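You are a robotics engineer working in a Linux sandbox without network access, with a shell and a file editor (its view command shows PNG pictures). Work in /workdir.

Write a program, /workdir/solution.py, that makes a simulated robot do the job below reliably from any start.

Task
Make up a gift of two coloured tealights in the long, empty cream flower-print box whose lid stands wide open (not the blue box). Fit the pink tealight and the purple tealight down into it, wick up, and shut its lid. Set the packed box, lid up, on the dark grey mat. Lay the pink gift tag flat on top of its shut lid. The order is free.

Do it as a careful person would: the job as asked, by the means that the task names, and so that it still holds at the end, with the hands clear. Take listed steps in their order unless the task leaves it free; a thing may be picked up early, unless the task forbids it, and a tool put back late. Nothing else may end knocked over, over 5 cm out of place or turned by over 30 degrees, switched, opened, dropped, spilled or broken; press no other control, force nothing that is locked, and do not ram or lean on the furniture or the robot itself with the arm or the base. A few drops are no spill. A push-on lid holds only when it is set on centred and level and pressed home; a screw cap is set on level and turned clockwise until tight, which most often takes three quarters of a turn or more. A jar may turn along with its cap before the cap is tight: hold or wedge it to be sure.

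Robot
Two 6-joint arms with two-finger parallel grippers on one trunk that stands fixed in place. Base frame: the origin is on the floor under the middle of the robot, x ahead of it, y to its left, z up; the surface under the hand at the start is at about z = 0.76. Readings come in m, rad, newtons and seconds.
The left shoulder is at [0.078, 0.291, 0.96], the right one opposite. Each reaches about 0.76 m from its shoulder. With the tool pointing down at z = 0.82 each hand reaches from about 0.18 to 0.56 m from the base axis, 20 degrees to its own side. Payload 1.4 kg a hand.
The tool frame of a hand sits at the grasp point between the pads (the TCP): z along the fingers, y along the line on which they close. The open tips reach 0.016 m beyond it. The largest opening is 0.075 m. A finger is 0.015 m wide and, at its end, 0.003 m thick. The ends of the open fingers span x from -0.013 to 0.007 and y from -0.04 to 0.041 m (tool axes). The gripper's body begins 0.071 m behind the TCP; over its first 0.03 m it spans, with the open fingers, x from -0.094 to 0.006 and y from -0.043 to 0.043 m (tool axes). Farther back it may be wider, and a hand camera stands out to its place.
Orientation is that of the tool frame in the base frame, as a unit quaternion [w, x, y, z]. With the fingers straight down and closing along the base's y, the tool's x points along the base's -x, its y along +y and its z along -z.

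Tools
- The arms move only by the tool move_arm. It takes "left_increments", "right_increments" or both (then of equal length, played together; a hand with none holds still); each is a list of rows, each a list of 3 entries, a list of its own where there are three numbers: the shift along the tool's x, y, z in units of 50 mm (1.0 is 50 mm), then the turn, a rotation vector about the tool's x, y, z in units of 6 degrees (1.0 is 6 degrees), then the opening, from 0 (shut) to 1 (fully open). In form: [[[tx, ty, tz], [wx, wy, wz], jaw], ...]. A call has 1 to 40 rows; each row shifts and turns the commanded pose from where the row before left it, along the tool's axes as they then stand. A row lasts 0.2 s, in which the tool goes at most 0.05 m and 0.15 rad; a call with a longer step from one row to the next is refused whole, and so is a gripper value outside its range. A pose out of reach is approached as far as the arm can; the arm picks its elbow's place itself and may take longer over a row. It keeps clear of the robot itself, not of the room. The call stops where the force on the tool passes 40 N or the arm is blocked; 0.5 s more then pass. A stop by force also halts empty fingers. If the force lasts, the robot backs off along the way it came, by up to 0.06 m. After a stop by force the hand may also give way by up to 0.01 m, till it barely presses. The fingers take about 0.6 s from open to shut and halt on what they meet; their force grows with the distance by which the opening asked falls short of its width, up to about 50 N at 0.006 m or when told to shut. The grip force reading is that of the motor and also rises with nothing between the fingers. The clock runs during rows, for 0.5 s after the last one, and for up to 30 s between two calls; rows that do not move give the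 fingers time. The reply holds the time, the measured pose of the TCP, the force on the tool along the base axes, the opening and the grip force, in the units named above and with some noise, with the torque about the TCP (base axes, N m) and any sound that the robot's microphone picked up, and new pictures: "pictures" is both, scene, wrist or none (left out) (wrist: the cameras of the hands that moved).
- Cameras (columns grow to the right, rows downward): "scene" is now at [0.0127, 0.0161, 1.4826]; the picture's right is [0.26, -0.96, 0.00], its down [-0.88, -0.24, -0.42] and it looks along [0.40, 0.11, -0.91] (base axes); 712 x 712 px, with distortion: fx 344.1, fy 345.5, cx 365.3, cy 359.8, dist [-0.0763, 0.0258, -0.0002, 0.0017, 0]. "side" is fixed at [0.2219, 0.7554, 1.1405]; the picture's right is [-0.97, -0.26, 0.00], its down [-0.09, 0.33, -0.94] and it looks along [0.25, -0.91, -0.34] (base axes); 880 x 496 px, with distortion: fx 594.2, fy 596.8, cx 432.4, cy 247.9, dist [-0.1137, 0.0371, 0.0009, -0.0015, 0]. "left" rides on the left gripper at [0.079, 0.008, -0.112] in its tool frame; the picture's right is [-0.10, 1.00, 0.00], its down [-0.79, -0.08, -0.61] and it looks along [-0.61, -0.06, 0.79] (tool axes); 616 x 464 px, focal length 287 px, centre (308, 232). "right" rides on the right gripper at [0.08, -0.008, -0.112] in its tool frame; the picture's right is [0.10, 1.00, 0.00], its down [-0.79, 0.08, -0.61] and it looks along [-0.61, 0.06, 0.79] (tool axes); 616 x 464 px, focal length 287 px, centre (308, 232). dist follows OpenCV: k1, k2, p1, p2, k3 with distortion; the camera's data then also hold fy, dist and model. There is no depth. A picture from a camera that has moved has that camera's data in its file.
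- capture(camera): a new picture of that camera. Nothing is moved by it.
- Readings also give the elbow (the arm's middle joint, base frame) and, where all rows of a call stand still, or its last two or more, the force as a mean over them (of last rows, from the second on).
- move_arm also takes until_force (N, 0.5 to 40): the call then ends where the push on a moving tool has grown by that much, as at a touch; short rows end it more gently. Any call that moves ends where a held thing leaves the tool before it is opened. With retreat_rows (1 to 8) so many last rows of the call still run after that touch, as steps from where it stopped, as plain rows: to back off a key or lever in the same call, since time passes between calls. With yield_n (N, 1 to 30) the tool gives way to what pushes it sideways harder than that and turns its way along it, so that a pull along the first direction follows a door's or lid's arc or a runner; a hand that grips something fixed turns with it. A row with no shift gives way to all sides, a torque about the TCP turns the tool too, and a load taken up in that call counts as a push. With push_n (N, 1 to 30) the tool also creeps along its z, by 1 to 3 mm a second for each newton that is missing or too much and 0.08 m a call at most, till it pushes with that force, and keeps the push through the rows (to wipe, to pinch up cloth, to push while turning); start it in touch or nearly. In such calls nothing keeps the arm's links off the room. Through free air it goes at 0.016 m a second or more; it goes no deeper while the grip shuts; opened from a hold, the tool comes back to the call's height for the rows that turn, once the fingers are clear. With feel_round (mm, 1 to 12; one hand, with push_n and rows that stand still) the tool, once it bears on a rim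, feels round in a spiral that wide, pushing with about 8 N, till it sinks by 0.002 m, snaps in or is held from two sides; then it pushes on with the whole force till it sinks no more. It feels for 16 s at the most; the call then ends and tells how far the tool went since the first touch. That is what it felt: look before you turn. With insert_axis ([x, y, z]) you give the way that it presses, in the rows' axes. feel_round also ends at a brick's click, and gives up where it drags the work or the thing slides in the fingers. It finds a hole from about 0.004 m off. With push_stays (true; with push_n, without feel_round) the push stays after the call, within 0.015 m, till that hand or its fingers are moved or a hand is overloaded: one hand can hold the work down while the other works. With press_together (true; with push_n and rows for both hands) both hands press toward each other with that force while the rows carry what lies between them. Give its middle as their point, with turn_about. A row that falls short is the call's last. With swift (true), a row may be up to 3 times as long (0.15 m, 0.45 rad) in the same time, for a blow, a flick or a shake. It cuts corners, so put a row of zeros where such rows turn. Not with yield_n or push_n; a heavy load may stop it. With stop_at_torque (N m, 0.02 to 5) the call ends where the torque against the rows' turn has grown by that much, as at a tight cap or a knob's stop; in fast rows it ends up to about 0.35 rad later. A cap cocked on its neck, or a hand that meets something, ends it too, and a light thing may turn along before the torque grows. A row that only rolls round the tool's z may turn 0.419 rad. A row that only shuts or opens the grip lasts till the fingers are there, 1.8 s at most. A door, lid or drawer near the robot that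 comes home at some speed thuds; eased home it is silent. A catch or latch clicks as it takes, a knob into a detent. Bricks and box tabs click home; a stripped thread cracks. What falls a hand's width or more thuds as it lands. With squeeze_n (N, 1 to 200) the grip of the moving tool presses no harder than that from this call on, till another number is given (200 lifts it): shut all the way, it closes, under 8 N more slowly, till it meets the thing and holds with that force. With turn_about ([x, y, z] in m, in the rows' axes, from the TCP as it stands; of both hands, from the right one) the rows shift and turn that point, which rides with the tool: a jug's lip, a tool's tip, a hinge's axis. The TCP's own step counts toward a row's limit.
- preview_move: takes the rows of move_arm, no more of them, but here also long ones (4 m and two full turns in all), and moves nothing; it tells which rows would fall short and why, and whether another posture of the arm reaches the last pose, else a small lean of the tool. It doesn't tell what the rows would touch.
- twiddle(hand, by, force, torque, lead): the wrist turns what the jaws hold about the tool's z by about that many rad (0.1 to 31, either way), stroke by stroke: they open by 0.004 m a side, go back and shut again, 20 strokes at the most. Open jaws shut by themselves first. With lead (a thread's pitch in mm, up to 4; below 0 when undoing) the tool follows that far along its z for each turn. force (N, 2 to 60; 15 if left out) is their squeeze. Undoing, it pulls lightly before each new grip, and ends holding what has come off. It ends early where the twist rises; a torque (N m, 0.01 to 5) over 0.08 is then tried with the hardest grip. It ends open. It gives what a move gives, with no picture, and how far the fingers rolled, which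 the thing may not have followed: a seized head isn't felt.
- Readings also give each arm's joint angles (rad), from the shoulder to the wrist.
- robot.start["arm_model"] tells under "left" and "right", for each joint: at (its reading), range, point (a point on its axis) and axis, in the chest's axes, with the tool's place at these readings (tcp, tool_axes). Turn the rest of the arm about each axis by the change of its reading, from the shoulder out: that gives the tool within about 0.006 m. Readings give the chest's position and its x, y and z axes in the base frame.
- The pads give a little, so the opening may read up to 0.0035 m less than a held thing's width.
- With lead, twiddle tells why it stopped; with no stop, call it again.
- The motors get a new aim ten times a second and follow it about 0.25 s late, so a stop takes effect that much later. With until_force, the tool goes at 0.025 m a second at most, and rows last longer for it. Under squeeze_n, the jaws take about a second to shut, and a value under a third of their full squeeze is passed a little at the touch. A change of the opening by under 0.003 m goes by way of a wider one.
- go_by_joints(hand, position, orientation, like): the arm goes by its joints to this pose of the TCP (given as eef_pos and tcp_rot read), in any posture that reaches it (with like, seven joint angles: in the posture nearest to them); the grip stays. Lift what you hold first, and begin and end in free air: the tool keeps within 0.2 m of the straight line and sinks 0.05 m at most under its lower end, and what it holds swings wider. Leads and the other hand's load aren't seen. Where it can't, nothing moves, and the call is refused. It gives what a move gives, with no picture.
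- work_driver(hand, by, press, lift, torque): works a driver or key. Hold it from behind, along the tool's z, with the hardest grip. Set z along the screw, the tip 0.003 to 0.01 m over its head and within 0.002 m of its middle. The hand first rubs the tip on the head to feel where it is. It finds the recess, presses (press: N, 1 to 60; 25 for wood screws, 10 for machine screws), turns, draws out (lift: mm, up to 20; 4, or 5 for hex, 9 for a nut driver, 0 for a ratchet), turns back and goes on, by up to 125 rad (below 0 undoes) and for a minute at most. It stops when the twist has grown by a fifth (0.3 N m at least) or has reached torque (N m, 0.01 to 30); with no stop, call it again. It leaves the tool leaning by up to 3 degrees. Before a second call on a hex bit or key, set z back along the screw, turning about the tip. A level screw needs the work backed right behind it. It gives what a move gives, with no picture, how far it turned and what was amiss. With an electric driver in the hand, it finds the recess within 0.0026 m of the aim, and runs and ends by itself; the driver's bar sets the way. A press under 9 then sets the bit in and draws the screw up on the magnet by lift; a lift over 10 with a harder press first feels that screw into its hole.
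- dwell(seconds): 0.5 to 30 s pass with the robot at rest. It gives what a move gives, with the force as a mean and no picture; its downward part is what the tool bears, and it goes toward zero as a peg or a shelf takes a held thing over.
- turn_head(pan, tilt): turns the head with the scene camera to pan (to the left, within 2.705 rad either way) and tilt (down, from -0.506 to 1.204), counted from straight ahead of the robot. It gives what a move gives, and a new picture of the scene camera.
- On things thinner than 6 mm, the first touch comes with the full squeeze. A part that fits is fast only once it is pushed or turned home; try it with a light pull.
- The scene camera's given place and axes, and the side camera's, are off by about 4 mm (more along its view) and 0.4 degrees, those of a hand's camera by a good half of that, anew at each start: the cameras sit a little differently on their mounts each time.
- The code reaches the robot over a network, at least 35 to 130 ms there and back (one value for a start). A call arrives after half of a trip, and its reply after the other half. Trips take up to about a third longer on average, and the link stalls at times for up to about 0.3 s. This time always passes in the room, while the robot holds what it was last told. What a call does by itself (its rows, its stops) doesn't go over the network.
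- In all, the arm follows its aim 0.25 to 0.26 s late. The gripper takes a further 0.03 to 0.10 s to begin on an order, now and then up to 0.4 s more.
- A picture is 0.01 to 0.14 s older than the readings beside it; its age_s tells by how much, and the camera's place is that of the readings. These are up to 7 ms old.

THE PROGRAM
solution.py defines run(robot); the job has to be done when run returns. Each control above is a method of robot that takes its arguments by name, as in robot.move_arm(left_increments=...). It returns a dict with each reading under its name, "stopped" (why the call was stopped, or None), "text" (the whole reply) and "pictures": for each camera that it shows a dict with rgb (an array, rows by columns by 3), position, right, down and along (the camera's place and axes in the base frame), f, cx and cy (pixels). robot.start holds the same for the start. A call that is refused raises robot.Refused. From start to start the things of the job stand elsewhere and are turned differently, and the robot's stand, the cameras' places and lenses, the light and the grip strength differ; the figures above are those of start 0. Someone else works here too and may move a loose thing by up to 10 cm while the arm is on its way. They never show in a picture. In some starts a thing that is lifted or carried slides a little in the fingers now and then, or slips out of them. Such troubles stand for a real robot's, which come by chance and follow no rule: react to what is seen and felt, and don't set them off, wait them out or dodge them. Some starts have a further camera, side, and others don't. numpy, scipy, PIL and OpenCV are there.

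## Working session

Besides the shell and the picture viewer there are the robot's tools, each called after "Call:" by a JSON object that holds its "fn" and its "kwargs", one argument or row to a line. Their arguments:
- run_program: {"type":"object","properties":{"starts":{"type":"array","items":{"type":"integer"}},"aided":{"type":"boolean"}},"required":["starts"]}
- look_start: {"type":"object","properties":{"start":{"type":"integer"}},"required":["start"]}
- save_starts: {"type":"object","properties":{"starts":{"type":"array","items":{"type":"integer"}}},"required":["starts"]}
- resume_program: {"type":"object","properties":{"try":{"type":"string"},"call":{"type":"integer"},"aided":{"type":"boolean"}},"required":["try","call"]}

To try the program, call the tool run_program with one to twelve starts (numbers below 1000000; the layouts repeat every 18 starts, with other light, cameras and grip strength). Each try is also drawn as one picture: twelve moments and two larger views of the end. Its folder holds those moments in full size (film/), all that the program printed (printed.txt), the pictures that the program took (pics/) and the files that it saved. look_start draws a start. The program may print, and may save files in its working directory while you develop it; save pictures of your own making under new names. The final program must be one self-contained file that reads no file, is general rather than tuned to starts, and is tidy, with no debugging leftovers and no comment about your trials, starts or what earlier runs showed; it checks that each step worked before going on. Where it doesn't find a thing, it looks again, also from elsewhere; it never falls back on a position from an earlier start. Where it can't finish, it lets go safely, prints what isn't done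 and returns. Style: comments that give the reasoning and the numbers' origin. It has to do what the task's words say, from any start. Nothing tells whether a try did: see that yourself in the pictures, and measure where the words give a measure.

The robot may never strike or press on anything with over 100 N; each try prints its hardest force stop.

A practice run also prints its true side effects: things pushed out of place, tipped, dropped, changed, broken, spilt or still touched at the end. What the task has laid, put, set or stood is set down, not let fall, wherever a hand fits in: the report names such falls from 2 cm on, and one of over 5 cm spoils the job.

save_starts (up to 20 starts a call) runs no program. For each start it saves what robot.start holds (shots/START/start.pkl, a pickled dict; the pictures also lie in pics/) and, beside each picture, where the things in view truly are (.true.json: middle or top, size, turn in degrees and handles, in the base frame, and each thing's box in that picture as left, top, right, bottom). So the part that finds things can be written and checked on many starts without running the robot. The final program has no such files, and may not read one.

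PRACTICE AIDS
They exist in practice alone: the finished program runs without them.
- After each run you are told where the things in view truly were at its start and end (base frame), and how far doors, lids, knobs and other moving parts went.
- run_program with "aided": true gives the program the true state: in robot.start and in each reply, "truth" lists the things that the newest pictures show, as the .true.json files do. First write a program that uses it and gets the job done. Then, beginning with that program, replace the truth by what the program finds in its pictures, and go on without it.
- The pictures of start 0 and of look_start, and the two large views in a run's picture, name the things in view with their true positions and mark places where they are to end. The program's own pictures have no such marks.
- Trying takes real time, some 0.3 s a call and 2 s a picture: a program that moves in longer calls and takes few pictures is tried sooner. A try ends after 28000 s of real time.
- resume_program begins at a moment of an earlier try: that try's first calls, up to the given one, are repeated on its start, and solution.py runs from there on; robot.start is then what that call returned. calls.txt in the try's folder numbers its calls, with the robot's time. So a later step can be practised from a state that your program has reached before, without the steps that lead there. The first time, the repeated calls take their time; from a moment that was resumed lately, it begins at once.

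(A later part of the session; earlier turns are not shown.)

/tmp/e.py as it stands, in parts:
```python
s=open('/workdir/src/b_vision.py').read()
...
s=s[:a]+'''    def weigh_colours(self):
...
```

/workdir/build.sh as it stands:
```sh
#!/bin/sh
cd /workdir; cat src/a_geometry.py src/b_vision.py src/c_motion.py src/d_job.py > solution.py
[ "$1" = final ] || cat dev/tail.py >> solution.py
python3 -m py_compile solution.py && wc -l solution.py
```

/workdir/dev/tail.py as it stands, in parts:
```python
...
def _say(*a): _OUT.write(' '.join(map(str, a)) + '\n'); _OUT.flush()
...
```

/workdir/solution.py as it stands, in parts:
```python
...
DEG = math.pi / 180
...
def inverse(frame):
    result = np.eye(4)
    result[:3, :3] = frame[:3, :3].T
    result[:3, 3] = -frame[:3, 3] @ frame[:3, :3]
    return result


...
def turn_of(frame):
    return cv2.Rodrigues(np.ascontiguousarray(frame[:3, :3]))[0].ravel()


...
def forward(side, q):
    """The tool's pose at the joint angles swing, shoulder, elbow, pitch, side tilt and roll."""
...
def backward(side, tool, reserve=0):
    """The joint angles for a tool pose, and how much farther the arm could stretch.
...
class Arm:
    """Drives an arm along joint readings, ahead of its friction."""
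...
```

Call:
{"fn": "run_program", "kwargs": {
  "starts": [1000,1001,1002,1003,1004,1005,1006,1007,1008,1009,1010,1011]
}}

```text
start 1000: the program ran to its end; ended at 332 s after 121 calls; force stops 0; side effects: none; picture: runs/051_start1000/film.png
truly, at the start (base frame, m): tealight middle [0.505, -0.08, 0.772], turned -81.0 degrees; flowered gift box top [0.535, 0.055, 0.766], turned 99.0 degrees; tealight middle [0.628, 0.331, 0.767], turned 129.0 degrees; flowered gift box lid middle [0.505, 0.05, 0.805], turned to 120.2 degrees (shut 0.0, open 135.0); flowered gift box middle [0.535, 0.055, 0.774], turned 99.0 degrees; piercing mat top [0.312, 0.04, 0.769], turned 88.0 degrees; chipboard tag middle [0.413, -0.183, 0.761], turned -10.0 degrees; piercing mat middle [0.312, 0.04, 0.764], turned 92.0 degrees; chipboard tag middle [0.515, 0.4, 0.761], turned -82.0 degrees; ribbon middle [0.6, 0.137, 0.771], its own corners [[0.57, 0.152, 0.776], [0.57, 0.152, 0.767], [0.581, 0.107, 0.767], [0.58, 0.107, 0.776]], 13% lying open; peach ribbon spool middle [0.602, 0.137, 0.771], turned -90.0 degrees; peach paper sheet middle [0.545, -0.4, 0.76], its own corners [[0.467, -0.298, 0.761], [0.475, -0.508, 0.76], [0.623, -0.502, 0.76], [0.615, -0.292, 0.76]], 100% lying open; powdered tag middle [0.505, -0.625, 0.761], turned -85.0 degrees; chipboard tag middle [0.59, 0.41, 0.761], turned -96.0 degrees; paper piercer middle [0.632, 0.034, 0.77], turned -64.0 degrees; grid pad middle [0.62, 0.002, 0.762], turned -90.0 degrees
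truly, at the end (base frame, m): tealight middle [0.288, 0.069, 0.777], turned -67.0 degrees; flowered gift box top [0.312, 0.043, 0.77], turned -46.0 degrees; tealight middle [0.332, 0.024, 0.777], turned 172.0 degrees; flowered gift box lid middle [0.31, 0.041, 0.788], turned to -0.0 degrees (shut 0.0, open 135.0); flowered gift box middle [0.312, 0.043, 0.778], turned -46.0 degrees; piercing mat top [0.312, 0.04, 0.769], turned 88.0 degrees; chipboard tag middle [0.315, 0.043, 0.79], turned -46.0 degrees; powdered tag middle [0.505, -0.625, 0.761], turned -85.0 degrees; score board middle [0.55, 0.604, 0.767], turned -90.0 degrees; chipboard tag middle [0.515, 0.4, 0.761], turned -82.0 degrees
truly, parts that move: flowered gift box lid turns from 0 (shut) to 135 (open) degrees: 120.2 at the start, -0 to 130.8 on the way, -0 at the end; punch lever turns from 0 (shut) to 20 (open) degrees: -0 at the start, -0 to -0 on the way, -0 at the end
Looking afresh: the tag is not where it was
The gift is made up.

start 1001: the program ran to its end; ended at 314 s after 111 calls; force stops 0; side effects: none; picture: runs/051_start1001/film.png
truly, at the start (base frame, m): tealight middle [0.515, -0.069, 0.772], turned 41.0 degrees; flowered gift box top [0.485, 0.055, 0.766], turned 99.0 degrees; tealight middle [0.415, 0.28, 0.767], turned 1.0 degrees; flowered gift box lid middle [0.455, 0.05, 0.805], turned to 120.2 degrees (shut 0.0, open 135.0); flowered gift box middle [0.485, 0.055, 0.774], turned 99.0 degrees; piercing mat top [0.279, 0.166, 0.769], turned -136.0 degrees; chipboard tag middle [0.281, 0.011, 0.761], turned -32.0 degrees; piercing mat middle [0.279, 0.166, 0.764], turned -132.0 degrees; peach paper sheet middle [0.495, -0.4, 0.76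], its own corners [[0.417, -0.298, 0.761], [0.425, -0.508, 0.76], [0.573, -0.502, 0.76], [0.565, -0.292, 0.76]], 100% lying open; powdered tag middle [0.455, -0.625, 0.761], turned -85.0 degrees; ribbon middle [0.55, 0.137, 0.771], its own corners [[0.52, 0.152, 0.776], [0.52, 0.152, 0.767], [0.531, 0.107, 0.767], [0.53, 0.107, 0.776]], 13% lying open; peach ribbon spool middle [0.552, 0.137, 0.771], turned -90.0 degrees; chipboard tag middle [0.465, 0.4, 0.761], turned -82.0 degrees; rubber stamp middle [0.63, -0.44, 0.773], turned -80.0 degrees; glue stick middle [0.64, -0.53, 0.808], turned -90.0 degrees; ink pad lid middle [0.64, -0.34, 0.773], turned -90.0 degrees
truly, at the end (base frame, m): tealight middle [0.252, 0.184, 0.777], turned 71.0 degrees; flowered gift box top [0.28, 0.167, 0.77], turned -30.0 degrees; tealight middle [0.308, 0.15, 0.777], turned 113.0 degrees; flowered gift box lid middle [0.278, 0.165, 0.788], turned to -0.0 degrees (shut 0.0, open 135.0); flowered gift box middle [0.28, 0.167, 0.778], turned -30.0 degrees; piercing mat top [0.279, 0.166, 0.769], turned -136.0 degrees; chipboard tag middle [0.281, 0.167, 0.79], turned -30.0 degrees; powdered tag middle [0.455, -0.625, 0.761], turned -85.0 degrees; chipboard tag middle [0.465, 0.4, 0.761], turned -82.0 degrees; score board middle [0.5, 0.604, 0.767], turned -90.0 degrees; peach paper sheet middle [0.495, -0.4, 0.76], its own corners [[0.417, -0.298, 0.761], [0.425, -0.508, 0.76], [0.573, -0.502, 0.76], [0.565, -0.292, 0.76]], 100% lying open
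truly, parts that move: flowered gift box lid turns from 0 (shut) to 135 (open) degrees: 120.2 at the start, -0 to 135 on the way, -0 at the end; green gift box lid turns from 0 (shut) to 135 (open) degrees: -0 at the start, -0 to -0 on the way, -0 at the end
The gift is made up.

start 1002: the program ran to its end; ended at 416 s after 160 calls; force stops 0; side effects: none; picture: runs/051_start1002/film.png
truly, at the start (base frame, m): tealight middle [0.511, -0.118, 0.772], turned -130.0 degrees; flowered gift box top [0.535, 0.005, 0.766], turned 99.0 degrees; tealight middle [0.616, 0.258, 0.767], turned 136.0 degrees; flowered gift box lid middle [0.505, 0.0, 0.805], turned to 120.2 degrees (shut 0.0, open 135.0); flowered gift box middle [0.535, 0.005, 0.774], turned 99.0 degrees; piercing mat top [0.342, 0.154, 0.769], turned 154.0 degrees; chipboard tag middle [0.312, -0.112, 0.761], turned -146.0 degrees; piercing mat middle [0.342, 0.154, 0.764], turned 158.0 degrees; peach paper sheet middle [0.545, -0.45, 0.76], its own corners [[0.467, -0.348, 0.761], [0.475, -0.558, 0.76], [0.623, -0.552, 0.76], [0.615, -0.342, 0.76]], 100% lying open; chipboard tag middle [0.515, 0.35, 0.761], turned -82.0 degrees; ribbon middle [0.6, 0.087, 0.771], its own corners [[0.57, 0.102, 0.776], [0.57, 0.102, 0.767], [0.581, 0.057, 0.767], [0.58, 0.057, 0.776]], 13% lying open; peach ribbon spool middle [0.602, 0.087, 0.771], turned -90.0 degrees; powdered tag middle [0.505, -0.675, 0.761], turned -85.0 degrees; chipboard tag middle [0.59, 0.36, 0.761], turned -96.0 degrees; grid pad middle [0.62, -0.048, 0.762], turned -90.0 degrees; paper piercer middle [0.632, -0.016, 0.77], turned -64.0 degrees
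truly, at the end (base frame, m): tealight middle [0.312, 0.166, 0.777], turned -115.0 degrees; flowered gift box top [0.341, 0.151, 0.77], turned -28.0 degrees; tealight middle [0.371, 0.136, 0.777], turned -162.0 degrees; flowered gift box lid middle [0.34, 0.149, 0.788], turned to -0.0 degrees (shut 0.0, open 135.0); flowered gift box middle [0.341, 0.151, 0.778], turned -28.0 degrees; piercing mat top [0.342, 0.154, 0.769], turned 154.0 degrees; chipboard tag middle [0.343, 0.15, 0.79], turned 152.0 degrees; powdered tag middle [0.505, -0.675, 0.761], turned -85.0 degrees; score board middle [0.55, 0.554, 0.767], turned -90.0 degrees
truly, parts that move: flowered gift box lid turns from 0 (shut) to 135 (open) degrees: 120.2 at the start, -0 to 128.8 on the way, -0 at the end; green gift box lid turns from 0 (shut) to 135 (open) degrees: -0 at the start, -0 to -0 on the way, -0 at the end; punch lever turns from 0 (shut) to 20 (open) degrees: -0 at the start, -0 to -0 on the way, -0 at the end
Looking afresh: the left arm stopped: stopped in row 11 (left hand): the held thing left the tool; the commanded pose is now the measured one
Looking afresh: the left arm stopped: stopped in row 5 (left hand): the held thing left the tool; the commanded pose is now the measured one
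Looking afresh: the left arm stopped: stopped in row 16 (left hand): the held thing left the tool; the commanded pose is now the measured one
The gift is made up.

start 1003: the program ran to its end; ended at 352 s after 123 calls; force stops 0; side effects: none; picture: runs/051_start1003/film.png
truly, at the start (base frame, m): tealight middle [0.559, -0.169, 0.772], turned -171.0 degrees; flowered gift box top [0.585, -0.045, 0.766], turned 99.0 degrees; tealight middle [0.488, 0.176, 0.767], turned -36.0 degrees; flowered gift box lid middle [0.555, -0.05, 0.805], turned to 120.2 degrees (shut 0.0, open 135.0); flowered gift box middle [0.585, -0.045, 0.774], turned 99.0 degrees; piercing mat top [0.318, 0.025, 0.769], turned -168.0 degrees; chipboard tag middle [0.286, -0.159, 0.761], turned 110.0 degrees; piercing mat middle [0.318, 0.025, 0.764], turned -164.0 degrees; peach paper sheet middle [0.595, -0.5, 0.76], its own corners [[0.517, -0.398, 0.761], [0.525, -0.608, 0.76], [0.672, -0.602, 0.76], [0.665, -0.393, 0.76]], 100% lying open; powdered tag middle [0.555, -0.725, 0.761], turned -85.0 degrees; chipboard tag middle [0.565, 0.3, 0.761], turned -82.0 degrees; ribbon middle [0.65, 0.037, 0.771], its own corners [[0.62, 0.052, 0.776], [0.62, 0.052, 0.767], [0.631, 0.007, 0.767], [0.63, 0.007, 0.776]], 13% lying open; peach ribbon spool middle [0.652, 0.037, 0.771], turned -90.0 degrees; chipboard tag middle [0.64, 0.31, 0.761], turned -96.0 degrees; grid pad middle [0.67, -0.098, 0.762], turned -90.0 degrees; paper piercer middle [0.682, -0.066, 0.77], turned -64.0 degrees
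truly, at the end (base frame, m): tealight middle [0.342, -0.005, 0.777], turned -143.0 degrees; flowered gift box top [0.316, 0.02, 0.77], turned -45.0 degrees; tealight middle [0.292, 0.044, 0.777], turned -143.0 degrees; flowered gift box lid middle [0.315, 0.019, 0.788], turned to -0.0 degrees (shut 0.0, open 135.0); flowered gift box middle [0.316, 0.02, 0.778], turned -45.0 degrees; piercing mat top [0.318, 0.025, 0.769], turned -168.0 degrees; chipboard tag middle [0.319, 0.021, 0.79], turned -45.0 degrees
truly, parts that move: flowered gift box lid turns from 0 (shut) to 135 (open) degrees: 120.2 at the start, -0 to 135 on the way, -0 at the end
Looking afresh: the tag is not where it was
The gift is made up.

start 1004: the program ran to its end; ended at 328 s after 120 calls; force stops 0; side effects: none; picture: runs/051_start1004/film.png
truly, at the start (base frame, m): tealight middle [0.529, -0.073, 0.772], turned 167.0 degrees; flowered gift box top [0.535, 0.055, 0.766], turned 99.0 degrees; tealight middle [0.453, 0.317, 0.767], turned 124.0 degrees; flowered gift box lid middle [0.505, 0.05, 0.805], turned to 120.2 degrees (shut 0.0, open 135.0); flowered gift box middle [0.535, 0.055, 0.774], turned 99.0 degrees; piercing mat top [0.342, 0.151, 0.769], turned 117.0 degrees; chipboard tag middle [0.411, -0.086, 0.761], turned 82.0 degrees; piercing mat middle [0.342, 0.151, 0.764], turned 121.0 degrees; peach paper sheet middle [0.545, -0.4, 0.76], its own corners [[0.467, -0.298, 0.761], [0.475, -0.508, 0.76], [0.623, -0.502, 0.76], [0.615, -0.293, 0.76]], 100% lying open; powdered tag middle [0.505, -0.625, 0.761], turned -85.0 degrees; ribbon middle [0.6, 0.137, 0.771], its own corners [[0.57, 0.152, 0.776], [0.57, 0.152, 0.767], [0.581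, 0.107, 0.767], [0.58, 0.107, 0.776]], 13% lying open; peach ribbon spool middle [0.602, 0.137, 0.771], turned -90.0 degrees; chipboard tag middle [0.515, 0.4, 0.761], turned -82.0 degrees; grid pad middle [0.62, 0.002, 0.762], turned -90.0 degrees; paper piercer middle [0.632, 0.034, 0.77], turned -64.0 degrees; rubber stamp middle [0.68, -0.44, 0.773], turned -80.0 degrees
truly, at the end (base frame, m): tealight middle [0.372, 0.147, 0.777], turned -148.0 degrees; flowered gift box top [0.342, 0.155, 0.77], turned -17.0 degrees; tealight middle [0.309, 0.165, 0.777], turned 141.0 degrees; flowered gift box lid middle [0.342, 0.152, 0.788], turned to -0.0 degrees (shut 0.0, open 135.0); flowered gift box middle [0.342, 0.155, 0.778], turned -17.0 degrees; piercing mat top [0.342, 0.151, 0.769], turned 117.0 degrees; chipboard tag middle [0.344, 0.155, 0.79], turned 164.0 degrees; powdered tag middle [0.505, -0.625, 0.761], turned -85.0 degrees; chipboard tag middle [0.515, 0.4, 0.761], turned -82.0 degrees; score board middle [0.55, 0.604, 0.767], turned -90.0 degrees
truly, parts that move: flowered gift box lid turns from 0 (shut) to 135 (open) degrees: 120.2 at the start, -0 to 135 on the way, -0 at the end
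Looking afresh: the purple is not where it was
The gift is made up.

start 1005: the program ran to its end; ended at 316 s after 114 calls; force stops 0; side effects: none; picture: runs/051_start1005/film.png
truly, at the start (base frame, m): tealight middle [0.537, -0.075, 0.772], turned 9.0 degrees; flowered gift box top [0.509, 0.052, 0.766], turned 77.0 degrees; tealight middle [0.644, 0.338, 0.767], turned 102.0 degrees; flowered gift box lid middle [0.479, 0.058, 0.805], turned to 120.9 degrees (shut 0.0, open 135.0); flowered gift box middle [0.509, 0.052, 0.774], turned 77.0 degrees; piercing mat top [0.297, 0.127, 0.769], turned -79.0 degrees; chipboard tag middle [0.243, -0.029, 0.761], turned -109.0 degrees; piercing mat middle [0.297, 0.127, 0.764], turned -75.0 degrees; chipboard tag middle [0.515, 0.4, 0.761], turned -82.0 degrees; ribbon middle [0.6, 0.137, 0.771], its own corners [[0.57, 0.152, 0.776], [0.57, 0.152, 0.767], [0.581, 0.107, 0.767], [0.58, 0.107, 0.776]], 13% lying open; peach ribbon spool middle [0.602, 0.137, 0.771], turned -90.0 degrees; peach paper sheet middle [0.545, -0.4, 0.76], its own corners [[0.467, -0.298, 0.761], [0.475, -0.508, 0.76], [0.623, -0.502, 0.76], [0.615, -0.293, 0.76]], 100% lying open; chipboard tag middle [0.59, 0.41, 0.761], turned -96.0 degrees; powdered tag middle [0.505, -0.625, 0.761], turned -85.0 degrees; paper piercer middle [0.632, 0.034, 0.77], turned -64.0 degrees; grid pad middle [0.62, 0.002, 0.762], turned -90.0 degrees
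truly, at the end (base frame, m): tealight middle [0.319, 0.112, 0.777], turned 38.0 degrees; flowered gift box top [0.292, 0.129, 0.77], turned -32.0 degrees; tealight middle [0.261, 0.148, 0.777], turned 161.0 degrees; flowered gift box lid middle [0.291, 0.127, 0.788], turned to -0.0 degrees (shut 0.0, open 135.0); flowered gift box middle [0.292, 0.129, 0.778], turned -32.0 degrees; piercing mat top [0.297, 0.127, 0.769], turned -79.0 degrees; chipboard tag middle [0.29, 0.129, 0.79], turned 148.0 degrees; powdered tag middle [0.505, -0.625, 0.761], turned -85.0 degrees; chipboard tag middle [0.515, 0.4, 0.761], turned -82.0 degrees
truly, parts that move: flowered gift box lid turns from 0 (shut) to 135 (open) degrees: 120.9 at the start, -0 to 126.2 on the way, -0 at the end; green gift box lid turns from 0 (shut) to 135 (open) degrees: -0 at the start, -0 to -0 on the way, -0 at the end; punch lever turns from 0 (shut) to 20 (open) degrees: -0 at the start, -0 to -0 on the way, -0 at the end
The gift is made up.

start 1006: the program ran to its end; ended at 384 s after 139 calls; force stops 0; side effects: none; picture: runs/051_start1006/film.png
truly, at the start (base frame, m): tealight middle [0.483, -0.127, 0.772], turned -174.0 degrees; flowered gift box top [0.46, 0.0, 0.766], turned 98.0 degrees; tealight middle [0.41, 0.292, 0.767], turned -87.0 degrees; flowered gift box lid middle [0.43, -0.004, 0.805], turned to 120.9 degrees (shut 0.0, open 135.0); flowered gift box middle [0.46, 0.0, 0.774], turned 98.0 degrees; piercing mat top [0.245, 0.147, 0.769], turned 178.0 degrees; chipboard tag middle [0.238, -0.247, 0.761], turned -113.0 degrees; piercing mat middle [0.245, 0.147, 0.764], turned -178.0 degrees; peach paper sheet middle [0.495, -0.45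, 0.76], its own corners [[0.417, -0.348, 0.761], [0.425, -0.558, 0.76], [0.573, -0.552, 0.76], [0.565, -0.343, 0.76]], 100% lying open; ribbon middle [0.55, 0.087, 0.771], its own corners [[0.52, 0.102, 0.776], [0.52, 0.102, 0.767], [0.531, 0.057, 0.767], [0.53, 0.057, 0.776]], 13% lying open; peach ribbon spool middle [0.552, 0.087, 0.771], turned -90.0 degrees; chipboard tag middle [0.465, 0.35, 0.761], turned -82.0 degrees; powdered tag middle [0.455, -0.675, 0.761], turned -85.0 degrees; paper piercer middle [0.582, -0.016, 0.77], turned -64.0 degrees; grid pad middle [0.57, -0.048, 0.762], turned -90.0 degrees; chipboard tag middle [0.54, 0.36, 0.761], turned -96.0 degrees
truly, at the end (base frame, m): tealight middle [0.234, 0.165, 0.777], turned -138.0 degrees; flowered gift box top [0.263, 0.147, 0.77], turned -31.0 degrees; tealight middle [0.29, 0.132, 0.777], turned 17.0 degrees; flowered gift box lid middle [0.261, 0.145, 0.788], turned to -0.0 degrees (shut 0.0, open 135.0); flowered gift box middle [0.263, 0.147, 0.778], turned -31.0 degrees; piercing mat top [0.245, 0.147, 0.769], turned 178.0 degrees; chipboard tag middle [0.259, 0.15, 0.79], turned 149.0 degrees; powdered tag middle [0.455, -0.675, 0.761], turned -85.0 degrees; score board middle [0.5, 0.554, 0.767], turned -90.0 degrees; peach paper sheet middle [0.495, -0.45, 0.76], its own corners [[0.417, -0.348, 0.761], [0.425, -0.558, 0.76], [0.573, -0.552, 0.76], [0.565, -0.343, 0.76]], 100% lying open; chipboard tag middle [0.465, 0.35, 0.761], turned -82.0 degrees
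truly, parts that move: flowered gift box lid turns from 0 (shut) to 135 (open) degrees: 120.9 at the start, -0 to 130 on the way, -0 at the end; green gift box lid turns from 0 (shut) to 135 (open) degrees: -0 at the start, -0 to -0 on the way, -0 at the end
Looking afresh: the pink is not where it was
Looking afresh: the right arm stopped: stopped in row 13 (right hand): the held thing left the tool; the commanded pose is now the measured one
The gift is made up.

start 1007: the program ran to its end; ended at 359 s after 133 calls; force stops 0; side effects: none; picture: runs/051_start1007/film.png
truly, at the start (base frame, m): tealight middle [0.497, -0.159, 0.772], turned -180.0 degrees; flowered gift box top [0.535, -0.045, 0.766], turned 99.0 degrees; tealight middle [0.582, 0.187, 0.767], turned -4.0 degrees; flowered gift box lid middle [0.505, -0.05, 0.805], turned to 120.2 degrees (shut 0.0, open 135.0); flowered gift box middle [0.535, -0.045, 0.774], turned 99.0 degrees; piercing mat top [0.327, -0.085, 0.769], turned -18.0 degrees; chipboard tag middle [0.356, -0.209, 0.761], turned 38.0 degrees; piercing mat middle [0.327, -0.085, 0.764], turned -14.0 degrees; chipboard tag middle [0.515, 0.3, 0.761], turned -82.0 degrees; ribbon middle [0.6, 0.037, 0.771], its own corners [[0.57, 0.052, 0.776], [0.57, 0.052, 0.767], [0.581, 0.007, 0.767], [0.58, 0.007, 0.776]], 13% lying open; peach ribbon spool middle [0.602, 0.037, 0.771], turned -90.0 degrees; chipboard tag middle [0.59, 0.31, 0.761], turned -96.0 degrees; bone folder middle [0.579, -0.207, 0.768], turned -148.0 degrees; ball stylus middle [0.609, -0.232, 0.77], turned -164.0 degrees; paper piercer middle [0.632, -0.066, 0.77], turned -64.0 degrees; grid pad middle [0.62, -0.098, 0.762], turned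 -90.0 degrees
truly, at the end (base frame, m): tealight middle [0.317, -0.125, 0.777], turned 114.0 degrees; flowered gift box top [0.335, -0.096, 0.77], turned -122.0 degrees; tealight middle [0.353, -0.068, 0.777], turned -34.0 degrees; flowered gift box lid middle [0.333, -0.095, 0.788], turned to -0.0 degrees (shut 0.0, open 135.0); flowered gift box middle [0.335, -0.096, 0.778], turned -122.0 degrees; piercing mat top [0.327, -0.085, 0.769], turned -18.0 degrees; chipboard tag middle [0.336, -0.093, 0.79], turned 58.0 degrees; score board middle [0.55, 0.504, 0.767], turned -90.0 degrees; powdered tag middle [0.505, -0.725, 0.761], turned -85.0 degrees; peach paper sheet middle [0.545, -0.5, 0.76], its own corners [[0.467, -0.398, 0.761], [0.475, -0.608, 0.76], [0.622, -0.602, 0.76], [0.615, -0.393, 0.76]], 100% lying open
truly, parts that move: flowered gift box lid turns from 0 (shut) to 135 (open) degrees: 120.2 at the start, -0 to 135 on the way, -0 at the end
Looking afresh: the purple is not where it was
Looking afresh: the right arm stopped: stopped in row 1 (right hand): the held thing left the tool; the commanded pose is now the measured one
The gift is made up.

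start 1008: the program ran to its end; ended at 356 s after 132 calls; force stops 0; side effects: none; picture: runs/051_start1008/film.png
truly, at the start (base frame, m): tealight middle [0.5, -0.063, 0.772], turned -110.0 degrees; flowered gift box top [0.485, 0.055, 0.766], turned 99.0 degrees; tealight middle [0.516, 0.274, 0.767], turned -159.0 degrees; flowered gift box lid middle [0.455, 0.05, 0.805], turned to 120.2 degrees (shut 0.0, open 135.0); flowered gift box middle [0.485, 0.055, 0.774], turned 99.0 degrees; piercing mat top [0.312, 0.18, 0.769], turned 148.0 degrees; chipboard tag middle [0.333, -0.18, 0.761], turned 6.0 degrees; piercing mat middle [0.312, 0.18, 0.764], turned 152.0 degrees; ribbon middle [0.55, 0.137, 0.771], its own corners [[0.52, 0.152, 0.776], [0.52, 0.152, 0.767], [0.531, 0.107, 0.767], [0.53, 0.107, 0.776]], 13% lying open; peach ribbon spool middle [0.552, 0.137, 0.771], turned -90.0 degrees; bone folder middle [0.529, -0.107, 0.768], turned -148.0 degrees; ball stylus middle [0.559, -0.132, 0.77], turned -164.0 degrees; chipboard tag middle [0.465, 0.4, 0.761], turned -82.0 degrees; paper piercer middle [0.582, 0.034, 0.77], turned -64.0 degrees; grid pad middle [0.57, 0.002, 0.762], turned -90.0 degrees; chipboard tag middle [0.54, 0.41, 0.761], turned -96.0 degrees
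truly, at the end (base frame, m): tealight middle [0.339, 0.181, 0.777], turned -21.0 degrees; flowered gift box top [0.312, 0.181, 0.77], turned -1.0 degrees; tealight middle [0.273, 0.183, 0.777], turned -55.0 degrees; flowered gift box lid middle [0.312, 0.178, 0.788], turned to -0.0 degrees (shut 0.0, open 135.0); flowered gift box middle [0.312, 0.181, 0.778], turned -1.0 degrees; piercing mat top [0.312, 0.18, 0.769], turned 148.0 degrees; chipboard tag middle [0.312, 0.182, 0.79], turned 179.0 degrees; powdered tag middle [0.455, -0.625, 0.761], turned -85.0 degrees; score board middle [0.5, 0.604, 0.767], turned -90.0 degrees; chipboard tag middle [0.465, 0.4, 0.761], turned -82.0 degrees; peach paper sheet middle [0.495, -0.4, 0.76], its own corners [[0.417, -0.298, 0.761], [0.425, -0.508, 0.76], [0.573, -0.502, 0.76], [0.565, -0.293, 0.76]], 100% lying open; heat tile middle [0.5, -0.76, 0.763], turned -90.0 degrees
truly, parts that move: flowered gift box lid turns from 0 (shut) to 135 (open) degrees: 120.2 at the start, -0 to 133.3 on the way, -0 at the end; green gift box lid turns from 0 (shut) to 135 (open) degrees: -0 at the start, -0 to -0 on the way, -0 at the end
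Looking afresh: the right arm stopped: stopped in row 19 (right hand): the held thing left the tool; the commanded pose is now the measured one
Looking afresh: the right arm stopped: it fell short
The gift is made up.

start 1009: the program ran to its end; ended at 337 s after 134 calls; force stops 0; side effects: none; picture: runs/051_start1009/film.png
truly, at the start (base frame, m): tealight middle [0.505, -0.08, 0.772], turned -81.0 degrees; flowered gift box top [0.508, 0.047, 0.766], turned 79.0 degrees; tealight middle [0.565, 0.287, 0.767], turned 112.0 degrees; flowered gift box lid middle [0.478, 0.053, 0.805], turned to 120.9 degrees (shut 0.0, open 135.0); flowered gift box middle [0.508, 0.047, 0.774], turned 79.0 degrees; piercing mat top [0.303, 0.227, 0.769], turned 165.0 degrees; chipboard tag middle [0.313, -0.185, 0.761], turned -28.0 degrees; piercing mat middle [0.303, 0.227, 0.764], turned 169.0 degrees; peach paper sheet middle [0.545, -0.4, 0.76], its own corners [[0.467, -0.298, 0.761], [0.475, -0.508, 0.76], [0.623, -0.502, 0.76], [0.615, -0.293, 0.76]], 100% lying open; ribbon middle [0.6, 0.137, 0.771], its own corners [[0.57, 0.152, 0.776], [0.57, 0.152, 0.767], [0.581, 0.107, 0.767], [0.58, 0.107, 0.776]], 13% lying open; peach ribbon spool middle [0.602, 0.137, 0.771], turned -90.0 degrees; chipboard tag middle [0.515, 0.4, 0.761], turned -82.0 degrees; powdered tag middle [0.505, -0.625, 0.761], turned -85.0 degrees; chipboard tag middle [0.59, 0.41, 0.761], turned -96.0 degrees; paper piercer middle [0.632, 0.034, 0.77], turned -64.0 degrees; grid pad middle [0.62, 0.002, 0.762], turned -90.0 degrees
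truly, at the end (base frame, m): tealight middle [0.335, 0.219, 0.777], turned -33.0 degrees; flowered gift box top [0.304, 0.228, 0.77], turned -16.0 degrees; tealight middle [0.269, 0.238, 0.777], turned -174.0 degrees; flowered gift box lid middle [0.303, 0.225, 0.788], turned to -0.0 degrees (shut 0.0, open 135.0); flowered gift box middle [0.304, 0.228, 0.778], turned -16.0 degrees; piercing mat top [0.303, 0.227, 0.769], turned 165.0 degrees; chipboard tag middle [0.305, 0.228, 0.79], turned -15.0 degrees; powdered tag middle [0.505, -0.625, 0.761], turned -85.0 degrees; piercing mat middle [0.303, 0.227, 0.764], turned 169.0 degrees
truly, parts that move: flowered gift box lid turns from 0 (shut) to 135 (open) degrees: 120.9 at the start, -0 to 122.1 on the way, -0 at the end
The gift is made up.

start 1010: the program ran to its end; ended at 334 s after 119 calls; force stops 0; side effects: none; picture: runs/051_start1010/film.png
truly, at the start (base frame, m): tealight middle [0.531, -0.074, 0.772], turned 103.0 degrees; flowered gift box top [0.535, 0.055, 0.766], turned 99.0 degrees; tealight middle [0.477, 0.305, 0.767], turned 62.0 degrees; flowered gift box lid middle [0.505, 0.05, 0.805], turned to 120.2 degrees (shut 0.0, open 135.0); flowered gift box middle [0.535, 0.055, 0.774], turned 99.0 degrees; piercing mat top [0.269, 0.147, 0.769], turned 17.0 degrees; chipboard tag middle [0.258, -0.053, 0.761], turned -119.0 degrees; piercing mat middle [0.269, 0.147, 0.764], turned 21.0 degrees; chipboard tag middle [0.515, 0.4, 0.761], turned -82.0 degrees; peach paper sheet middle [0.545, -0.4, 0.76], its own corners [[0.467, -0.298, 0.761], [0.475, -0.508, 0.76], [0.623, -0.502, 0.76], [0.615, -0.293, 0.76]], 100% lying open; ribbon middle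 [0.6, 0.137, 0.771], its own corners [[0.57, 0.152, 0.776], [0.57, 0.152, 0.767], [0.581, 0.107, 0.767], [0.58, 0.107, 0.776]], 13% lying open; peach ribbon spool middle [0.602, 0.137, 0.771], turned -90.0 degrees; powdered tag middle [0.505, -0.625, 0.761], turned -85.0 degrees; chipboard tag middle [0.59, 0.41, 0.761], turned -96.0 degrees; paper piercer middle [0.632, 0.034, 0.77], turned -64.0 degrees; grid pad middle [0.62, 0.002, 0.762], turned -90.0 degrees
truly, at the end (base frame, m): tealight middle [0.292, 0.124, 0.777], turned 120.0 degrees; flowered gift box top [0.268, 0.147, 0.77], turned -45.0 degrees; tealight middle [0.243, 0.173, 0.777], turned 104.0 degrees; flowered gift box lid middle [0.267, 0.145, 0.788], turned to -0.0 degrees (shut 0.0, open 135.0); flowered gift box middle [0.268, 0.147, 0.778], turned -45.0 degrees; piercing mat top [0.269, 0.147, 0.769], turned 17.0 degrees; chipboard tag middle [0.269, 0.147, 0.79], turned 135.0 degrees; powdered tag middle [0.505, -0.625, 0.761], turned -85.0 degrees
truly, parts that move: flowered gift box lid turns from 0 (shut) to 135 (open) degrees: 120.2 at the start, -0 to 131.5 on the way, -0 at the end; green gift box lid turns from 0 (shut) to 135 (open) degrees: -0 at the start, -0 to -0 on the way, -0 at the end
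The gift is made up.

start 1011: the program ran to its end; ended at 316 s after 116 calls; force stops 0; side effects: none; picture: runs/051_start1011/film.png
truly, at the start (base frame, m): tealight middle [0.491, -0.064, 0.772], turned -26.0 degrees; flowered gift box top [0.485, 0.055, 0.766], turned 99.0 degrees; tealight middle [0.519, 0.277, 0.767], turned -45.0 degrees; flowered gift box lid middle [0.455, 0.05, 0.805], turned to 120.2 degrees (shut 0.0, open 135.0); flowered gift box middle [0.485, 0.055, 0.774], turned 99.0 degrees; piercing mat top [0.235, 0.105, 0.769], turned 104.0 degrees; chipboard tag middle [0.298, -0.228, 0.761], turned 66.0 degrees; piercing mat middle [0.235, 0.105, 0.764], turned 108.0 degrees; peach paper sheet middle [0.495, -0.4, 0.76], its own corners [[0.417, -0.298, 0.761], [0.425, -0.508, 0.76], [0.573, -0.502, 0.76], [0.565, -0.293, 0.76]], 100% lying open; ribbon middle [0.55, 0.137, 0.771], its own corners [[0.52, 0.152, 0.776], [0.52, 0.152, 0.767], [0.531, 0.107, 0.767], [0.53, 0.107, 0.776]], 13% lying open; peach ribbon spool middle [0.552, 0.137, 0.771], turned -90.0 degrees; chipboard tag middle [0.465, 0.4, 0.761], turned -82.0 degrees; powdered tag middle [0.455, -0.625, 0.761], turned -85.0 degrees; chipboard tag middle [0.54, 0.41, 0.761], turned -96.0 degrees; paper piercer middle [0.582, 0.034, 0.77], turned -64.0 degrees; grid pad middle [0.57, 0.002, 0.762], turned -90.0 degrees
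truly, at the end (base frame, m): tealight middle [0.276, 0.086, 0.777], turned -12.0 degrees; flowered gift box top [0.252, 0.108, 0.77], turned -44.0 degrees; tealight middle [0.229, 0.13, 0.777], turned 0.0 degrees; flowered gift box lid middle [0.25, 0.106, 0.788], turned to -0.0 degrees (shut 0.0, open 135.0); flowered gift box middle [0.252, 0.108, 0.778], turned -44.0 degrees; piercing mat top [0.235, 0.105, 0.769], turned 104.0 degrees; chipboard tag middle [0.253, 0.109, 0.79], turned -43.0 degrees; powdered tag middle [0.455, -0.625, 0.761], turned -85.0 degrees; score board middle [0.5, 0.604, 0.767], turned -90.0 degrees; chipboard tag middle [0.465, 0.4, 0.761], turned -82.0 degrees; peach paper sheet middle [0.495, -0.4, 0.76], its own corners [[0.417, -0.298, 0.761], [0.425, -0.508, 0.76], [0.573, -0.502, 0.76], [0.565, -0.293, 0.76]], 100% lying open
truly, parts that move: flowered gift box lid turns from 0 (shut) to 135 (open) degrees: 120.2 at the start, -0 to 129.5 on the way, -0 at the end; green gift box lid turns from 0 (shut) to 135 (open) degrees: -0 at the start, -0 to -0 on the way, -0 at the end
The gift is made up.
```

```bash
cd /workdir && tail -32 runs/051_start1008/calls.txt | tr '\n' ';'; echo; grep -n "go_by" runs/051_start1008/calls.txt; for s in 324 342; do echo == $s; grep -v "^      " runs/050_start$s/out.txt | tail -14 | cut -c1-170; tail -8 runs/050_start$s/calls.txt | tr '\n' ';'; done; ./build.sh
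```

```text
101 280.9 s move_arm;102 282.3 s move_arm;103 283.1 s move_arm;104 284.8 s move_arm;105 290.8 s move_arm;106 292.5 s move_arm;107 293.3 s move_arm;108 298.8 s move_arm;109 299.9 s turn_head;110 305.3 s move_arm;111 306.0 s move_arm;112 307.8 s move_arm;113 308.5 s move_arm;114 310.4 s move_arm;115 313.0 s move_arm;116 314.5 s move_arm;117 315.3 s move_arm;118 324.1 s move_arm;119 328.1 s move_arm;120 328.8 s move_arm;121 330.8 s move_arm;122 331.6 s move_arm;123 333.2 s move_arm;124 334.4 s move_arm;125 335.3 s move_arm;126 337.1 s move_arm;127 338.8 s move_arm;128 339.6 s move_arm;129 348.7 s move_arm;130 349.4 s go_by_joints;131 355.2 s move_arm;132 356.2 s turn_head;
130:130 349.4 s go_by_joints
== 324
   114 line r to [ 342.  -179.7  811.1] err [ 1.6 -0.3 -0.1] rot [-0.1 -0.   0.3] f [0.1, 1.0, -2.5] w 0.0494
== put right tag call 115
   117 line r to [297.6 181.4 826.3] err [ 1.  -0.7  1.2] rot [ 0.3 -0.  -0.2] f [-1.9, -7.8, -0.6] w 0.0494
   119 line r to [296.7 180.8 814.5] err [-0.1 -1.  -4.4] rot [-0.7  0.1  0.2] f [1.3, 2.3, 0.5] w 0.0494
   121 line r to [297.2 180.8 813.6] err [0.6 1.2 1.7] rot [ 0.1 -0.5  0.3] f [-2.4, -4.0, 0.5] w 0.0494
   122 line r to [297.2 180.8 813.6] err [-0.4 -1.4 -2.5] rot [-0.3  0.5  0.1] f [-3.9, -8.7, -0.2] w 0.0494
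   123 line r to [297.2 180.8 802.6] err [-1.6 -1.1  4.5] rot [ 0.1  0.1 -0. ] f [-4.3, -12.5, 0.5] w 0.0494
== release ['right'] call 123 t=331
   124 grip (0.062,) -> 0.0625 moved [ 1.1 -0.3 -0.2] f [-3.1, -6.7, 0.2]
   125 line r to [296.6 179.4 856.9] err [-1.4 -4.8 -2.4] rot [-0.2  0.1 -0.2] f [4.3, 11.2, 0.6] w 0.0625
== survey [] call 126 t=336
   128 line r to [ 152.3 -553.7  976. ] err [-0.2  1.4 -3. ] rot [1.4 0.2 0.2] f [2.8, -4.3, 0.8] w 0.0625
PRINT The gift is made up.
END t=354 cpu=26
123 331.0 s move_arm;124 332.9 s move_arm;125 334.7 s move_arm;126 335.5 s move_arm;127 344.8 s move_arm;128 350.2 s move_arm;129 351.3 s turn_head;130 353.7 s turn_head;== 342
   105 line r to [ 346.8 -176.8  810.7] err [ 0.5 -0.3 -1. ] rot [-0.   0.1  0.3] f [-0.3, 0.2, -2.9] w 0.0491
== put right tag call 106
   108 line r to [297.5 181.1 825.2] err [-0.6 -0.6  1. ] rot [0.2 0.1 0.2] f [-2.2, -6.4, -0.4] w 0.0491
   110 line r to [293.  182.2 813.9] err [-0.9 -1.9 -5.9] rot [-0.6  0.1  0.3] f [0.3, -1.6, 0.0] w 0.0491
   112 line r to [293.5 182.4 813.6] err [0.  2.8 4.8] rot [ 0.5 -0.6  0.1] f [-3.3, -5.8, -0.7] w 0.0491
   113 line r to [293.5 182.4 813.6] err [-1.7 -3.7 -4.1] rot [-1.1  0.4 -0. ] f [-6.2, -14.1, -0.6] w 0.0491
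   114 line r to [293.5 182.4 802.6] err [0.3 0.3 3.1] rot [ 0.2  0.2 -0.1] f [1.1, 3.5, -0.6] w 0.0491
== release ['right'] call 114 t=296
   115 grip (0.062,) -> 0.0622 moved [-0.1  0.  -2.5] f [0.5, 3.1, -0.4]
   116 line r to [293.7 182.6 853.2] err [0.5 3.8 8.4] rot [ 1.3 -0.5  0.1] f [2.0, 4.9, 1.8] w 0.0622
== survey [] call 117 t=300
   119 line r to [ 152.3 -553.7  976. ] err [0.2 1.9 3.7] rot [-0.   0.7 -0.2] f [2.7, -3.8, 1.4] w 0.0622
PRINT The gift is made up.
END t=316 cpu=23
113 294.8 s move_arm;114 296.0 s move_arm;115 297.8 s move_arm;116 299.6 s move_arm;117 300.3 s move_arm;118 309.4 s move_arm;119 314.8 s move_arm;120 315.8 s turn_head;1789 solution.py
```

View /workdir/runs/051_start1008/film.png

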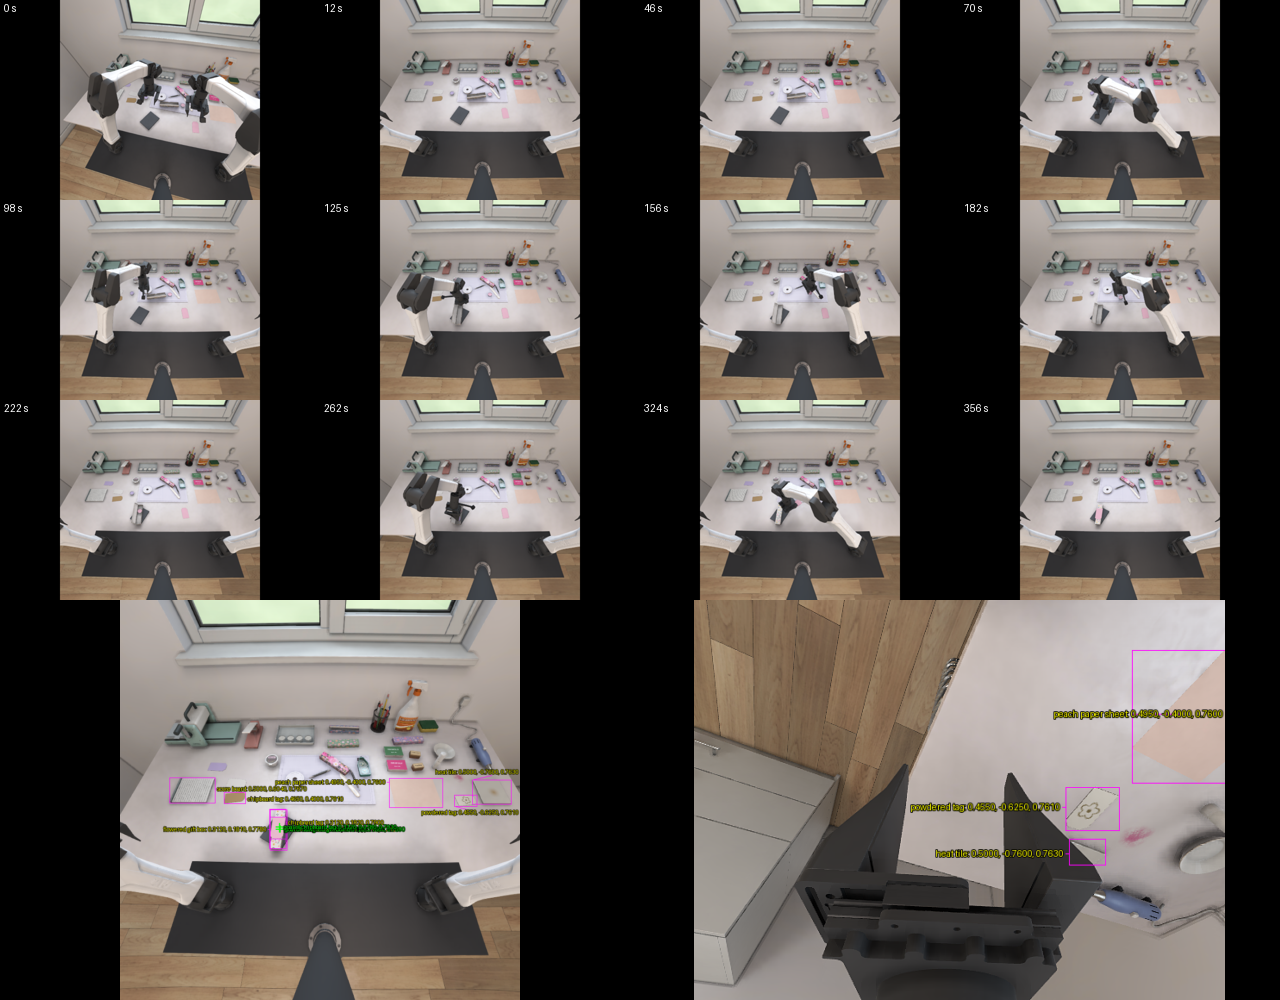

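```bash
cd /workdir && cat > dev/x_miss.py <<'E'

_send = Arm.send
def _send2(s, rows, aim=None, **k):
    pre = ''
    if aim is not None and len(rows) >= 12 and _ST['t'] > 280:
        pre = s.robot.r.preview_move(**{s.side + '_increments': rows}).get('text', '')
    try: return _send(s, rows, aim, **k)
    finally:
        if pre:
            miss = inverse(aim) @ forward(s.side, s.q)
            _say('   MISS', len(rows), miss[:3, 3] * 1000, turn_of(miss) / DEG, 'aim', aim[:3, 3] * 1000, 'q', backward(s.side, aim)[0] / DEG, 'got', s.q / DEG, pre[:900].replace('\n', ' | '))
Arm.send = _send2
E
./build.sh && cat dev/x_miss.py >> solution.py
```

```text
1789 solution.py
```

Call:
{"fn": "run_program", "kwargs": {
  "starts": [1008,360],
  "aided": true
}}

```text
start 1008: the program ran to its end; ended at 324 s after 122 calls; force stops 0; side effects: none; picture: runs/052_start1008/film.png
truly, at the start (base frame, m): tealight middle [0.5, -0.063, 0.772], turned -110.0 degrees; flowered gift box top [0.485, 0.055, 0.766], turned 99.0 degrees; tealight middle [0.516, 0.274, 0.767], turned -159.0 degrees; flowered gift box lid middle [0.455, 0.05, 0.805], turned to 120.2 degrees (shut 0.0, open 135.0); flowered gift box middle [0.485, 0.055, 0.774], turned 99.0 degrees; piercing mat top [0.312, 0.18, 0.769], turned 148.0 degrees; chipboard tag middle [0.333, -0.18, 0.761], turned 6.0 degrees; piercing mat middle [0.312, 0.18, 0.764], turned 152.0 degrees; ribbon middle [0.55, 0.137, 0.771], its own corners [[0.52, 0.152, 0.776], [0.52, 0.152, 0.767], [0.531, 0.107, 0.767], [0.53, 0.107, 0.776]], 13% lying open; peach ribbon spool middle [0.552, 0.137, 0.771], turned -90.0 degrees; bone folder middle [0.529, -0.107, 0.768], turned -148.0 degrees;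 ball stylus middle [0.559, -0.132, 0.77], turned -164.0 degrees; chipboard tag middle [0.465, 0.4, 0.761], turned -82.0 degrees; paper piercer middle [0.582, 0.034, 0.77], turned -64.0 degrees; grid pad middle [0.57, 0.002, 0.762], turned -90.0 degrees; chipboard tag middle [0.54, 0.41, 0.761], turned -96.0 degrees
truly, at the end (base frame, m): tealight middle [0.339, 0.183, 0.777], turned -50.0 degrees; flowered gift box top [0.31, 0.182, 0.77], turned 0.0 degrees; tealight middle [0.275, 0.182, 0.777], turned -54.0 degrees; flowered gift box lid middle [0.31, 0.179, 0.788], turned to -0.0 degrees (shut 0.0, open 135.0); flowered gift box middle [0.31, 0.182, 0.778], turned 0.0 degrees; piercing mat top [0.312, 0.18, 0.769], turned 148.0 degrees; chipboard tag middle [0.308, 0.181, 0.79], turned 180.0 degrees; powdered tag middle [0.455, -0.625, 0.761], turned -85.0 degrees; score board middle [0.5, 0.604, 0.767], turned -90.0 degrees; chipboard tag middle [0.465, 0.4, 0.761], turned -82.0 degrees; peach paper sheet middle [0.495, -0.4, 0.76], its own corners [[0.417, -0.298, 0.761], [0.425, -0.508, 0.76], [0.573, -0.502, 0.76], [0.565, -0.293, 0.76]], 100% lying open
truly, parts that move: flowered gift box lid turns from 0 (shut) to 135 (open) degrees: 120.2 at the start, -0 to 127.1 on the way, -0 at the end; green gift box lid turns from 0 (shut) to 135 (open) degrees: -0 at the start, -0 to -0 on the way, -0 at the end
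The gift is made up.

start 360: the program ran to its end; ended at 331 s after 123 calls; force stops 0; side effects: none; picture: runs/052_start360/film.png
truly, at the start (base frame, m): tealight middle [0.5, -0.063, 0.772], turned -110.0 degrees; flowered gift box top [0.485, 0.055, 0.766], turned 99.0 degrees; tealight middle [0.516, 0.274, 0.767], turned -159.0 degrees; flowered gift box lid middle [0.455, 0.05, 0.805], turned to 120.2 degrees (shut 0.0, open 135.0); flowered gift box middle [0.485, 0.055, 0.774], turned 99.0 degrees; piercing mat top [0.312, 0.18, 0.769], turned 148.0 degrees; chipboard tag middle [0.333, -0.18, 0.761], turned 6.0 degrees; piercing mat middle [0.312, 0.18, 0.764], turned 152.0 degrees; ribbon middle [0.55, 0.137, 0.771], its own corners [[0.52, 0.152, 0.776], [0.52, 0.152, 0.767], [0.531, 0.107, 0.767], [0.53, 0.107, 0.776]], 13% lying open; peach paper sheet middle [0.495, -0.4, 0.76], its own corners [[0.417, -0.298, 0.761], [0.425, -0.508, 0.76], [0.573, -0.502, 0.76], [0.565, -0.293, 0.76]], 100% lying open; peach ribbon spool middle [0.552, 0.137, 0.771], turned -90.0 degrees; chipboard tag middle [0.465, 0.4, 0.761], turned -82.0 degrees; powdered tag middle [0.455, -0.625, 0.761], turned -85.0 degrees; chipboard tag middle [0.54, 0.41, 0.761], turned -96.0 degrees; paper piercer middle [0.582, 0.034, 0.77], turned -64.0 degrees; grid pad middle [0.57, 0.002, 0.762], turned -90.0 degrees
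truly, at the end (base frame, m): tealight middle [0.34, 0.181, 0.777], turned -49.0 degrees; flowered gift box top [0.311, 0.181, 0.77], turned 2.0 degrees; tealight middle [0.278, 0.181, 0.777], turned -53.0 degrees; flowered gift box lid middle [0.311, 0.178, 0.788], turned to -0.0 degrees (shut 0.0, open 135.0); flowered gift box middle [0.311, 0.181, 0.778], turned 2.0 degrees; piercing mat top [0.312, 0.18, 0.769], turned 148.0 degrees; chipboard tag middle [0.309, 0.18, 0.79], turned -178.0 degrees; powdered tag middle [0.455, -0.625, 0.761], turned -85.0 degrees; chipboard tag middle [0.465, 0.4, 0.761], turned -82.0 degrees; score board middle [0.5, 0.604, 0.767], turned -90.0 degrees; peach paper sheet middle [0.495, -0.4, 0.76], its own corners [[0.417, -0.298, 0.761], [0.425, -0.508, 0.76], [0.573, -0.502, 0.76], [0.565, -0.293, 0.76]], 100% lying open
truly, parts that move: flowered gift box lid turns from 0 (shut) to 135 (open) degrees: 120.2 at the start, -0 to 132.8 on the way, -0 at the end; green gift box lid turns from 0 (shut) to 135 (open) degrees: -0 at the start, -0 to -0 on the way, -0 at the end
The gift is made up.
```

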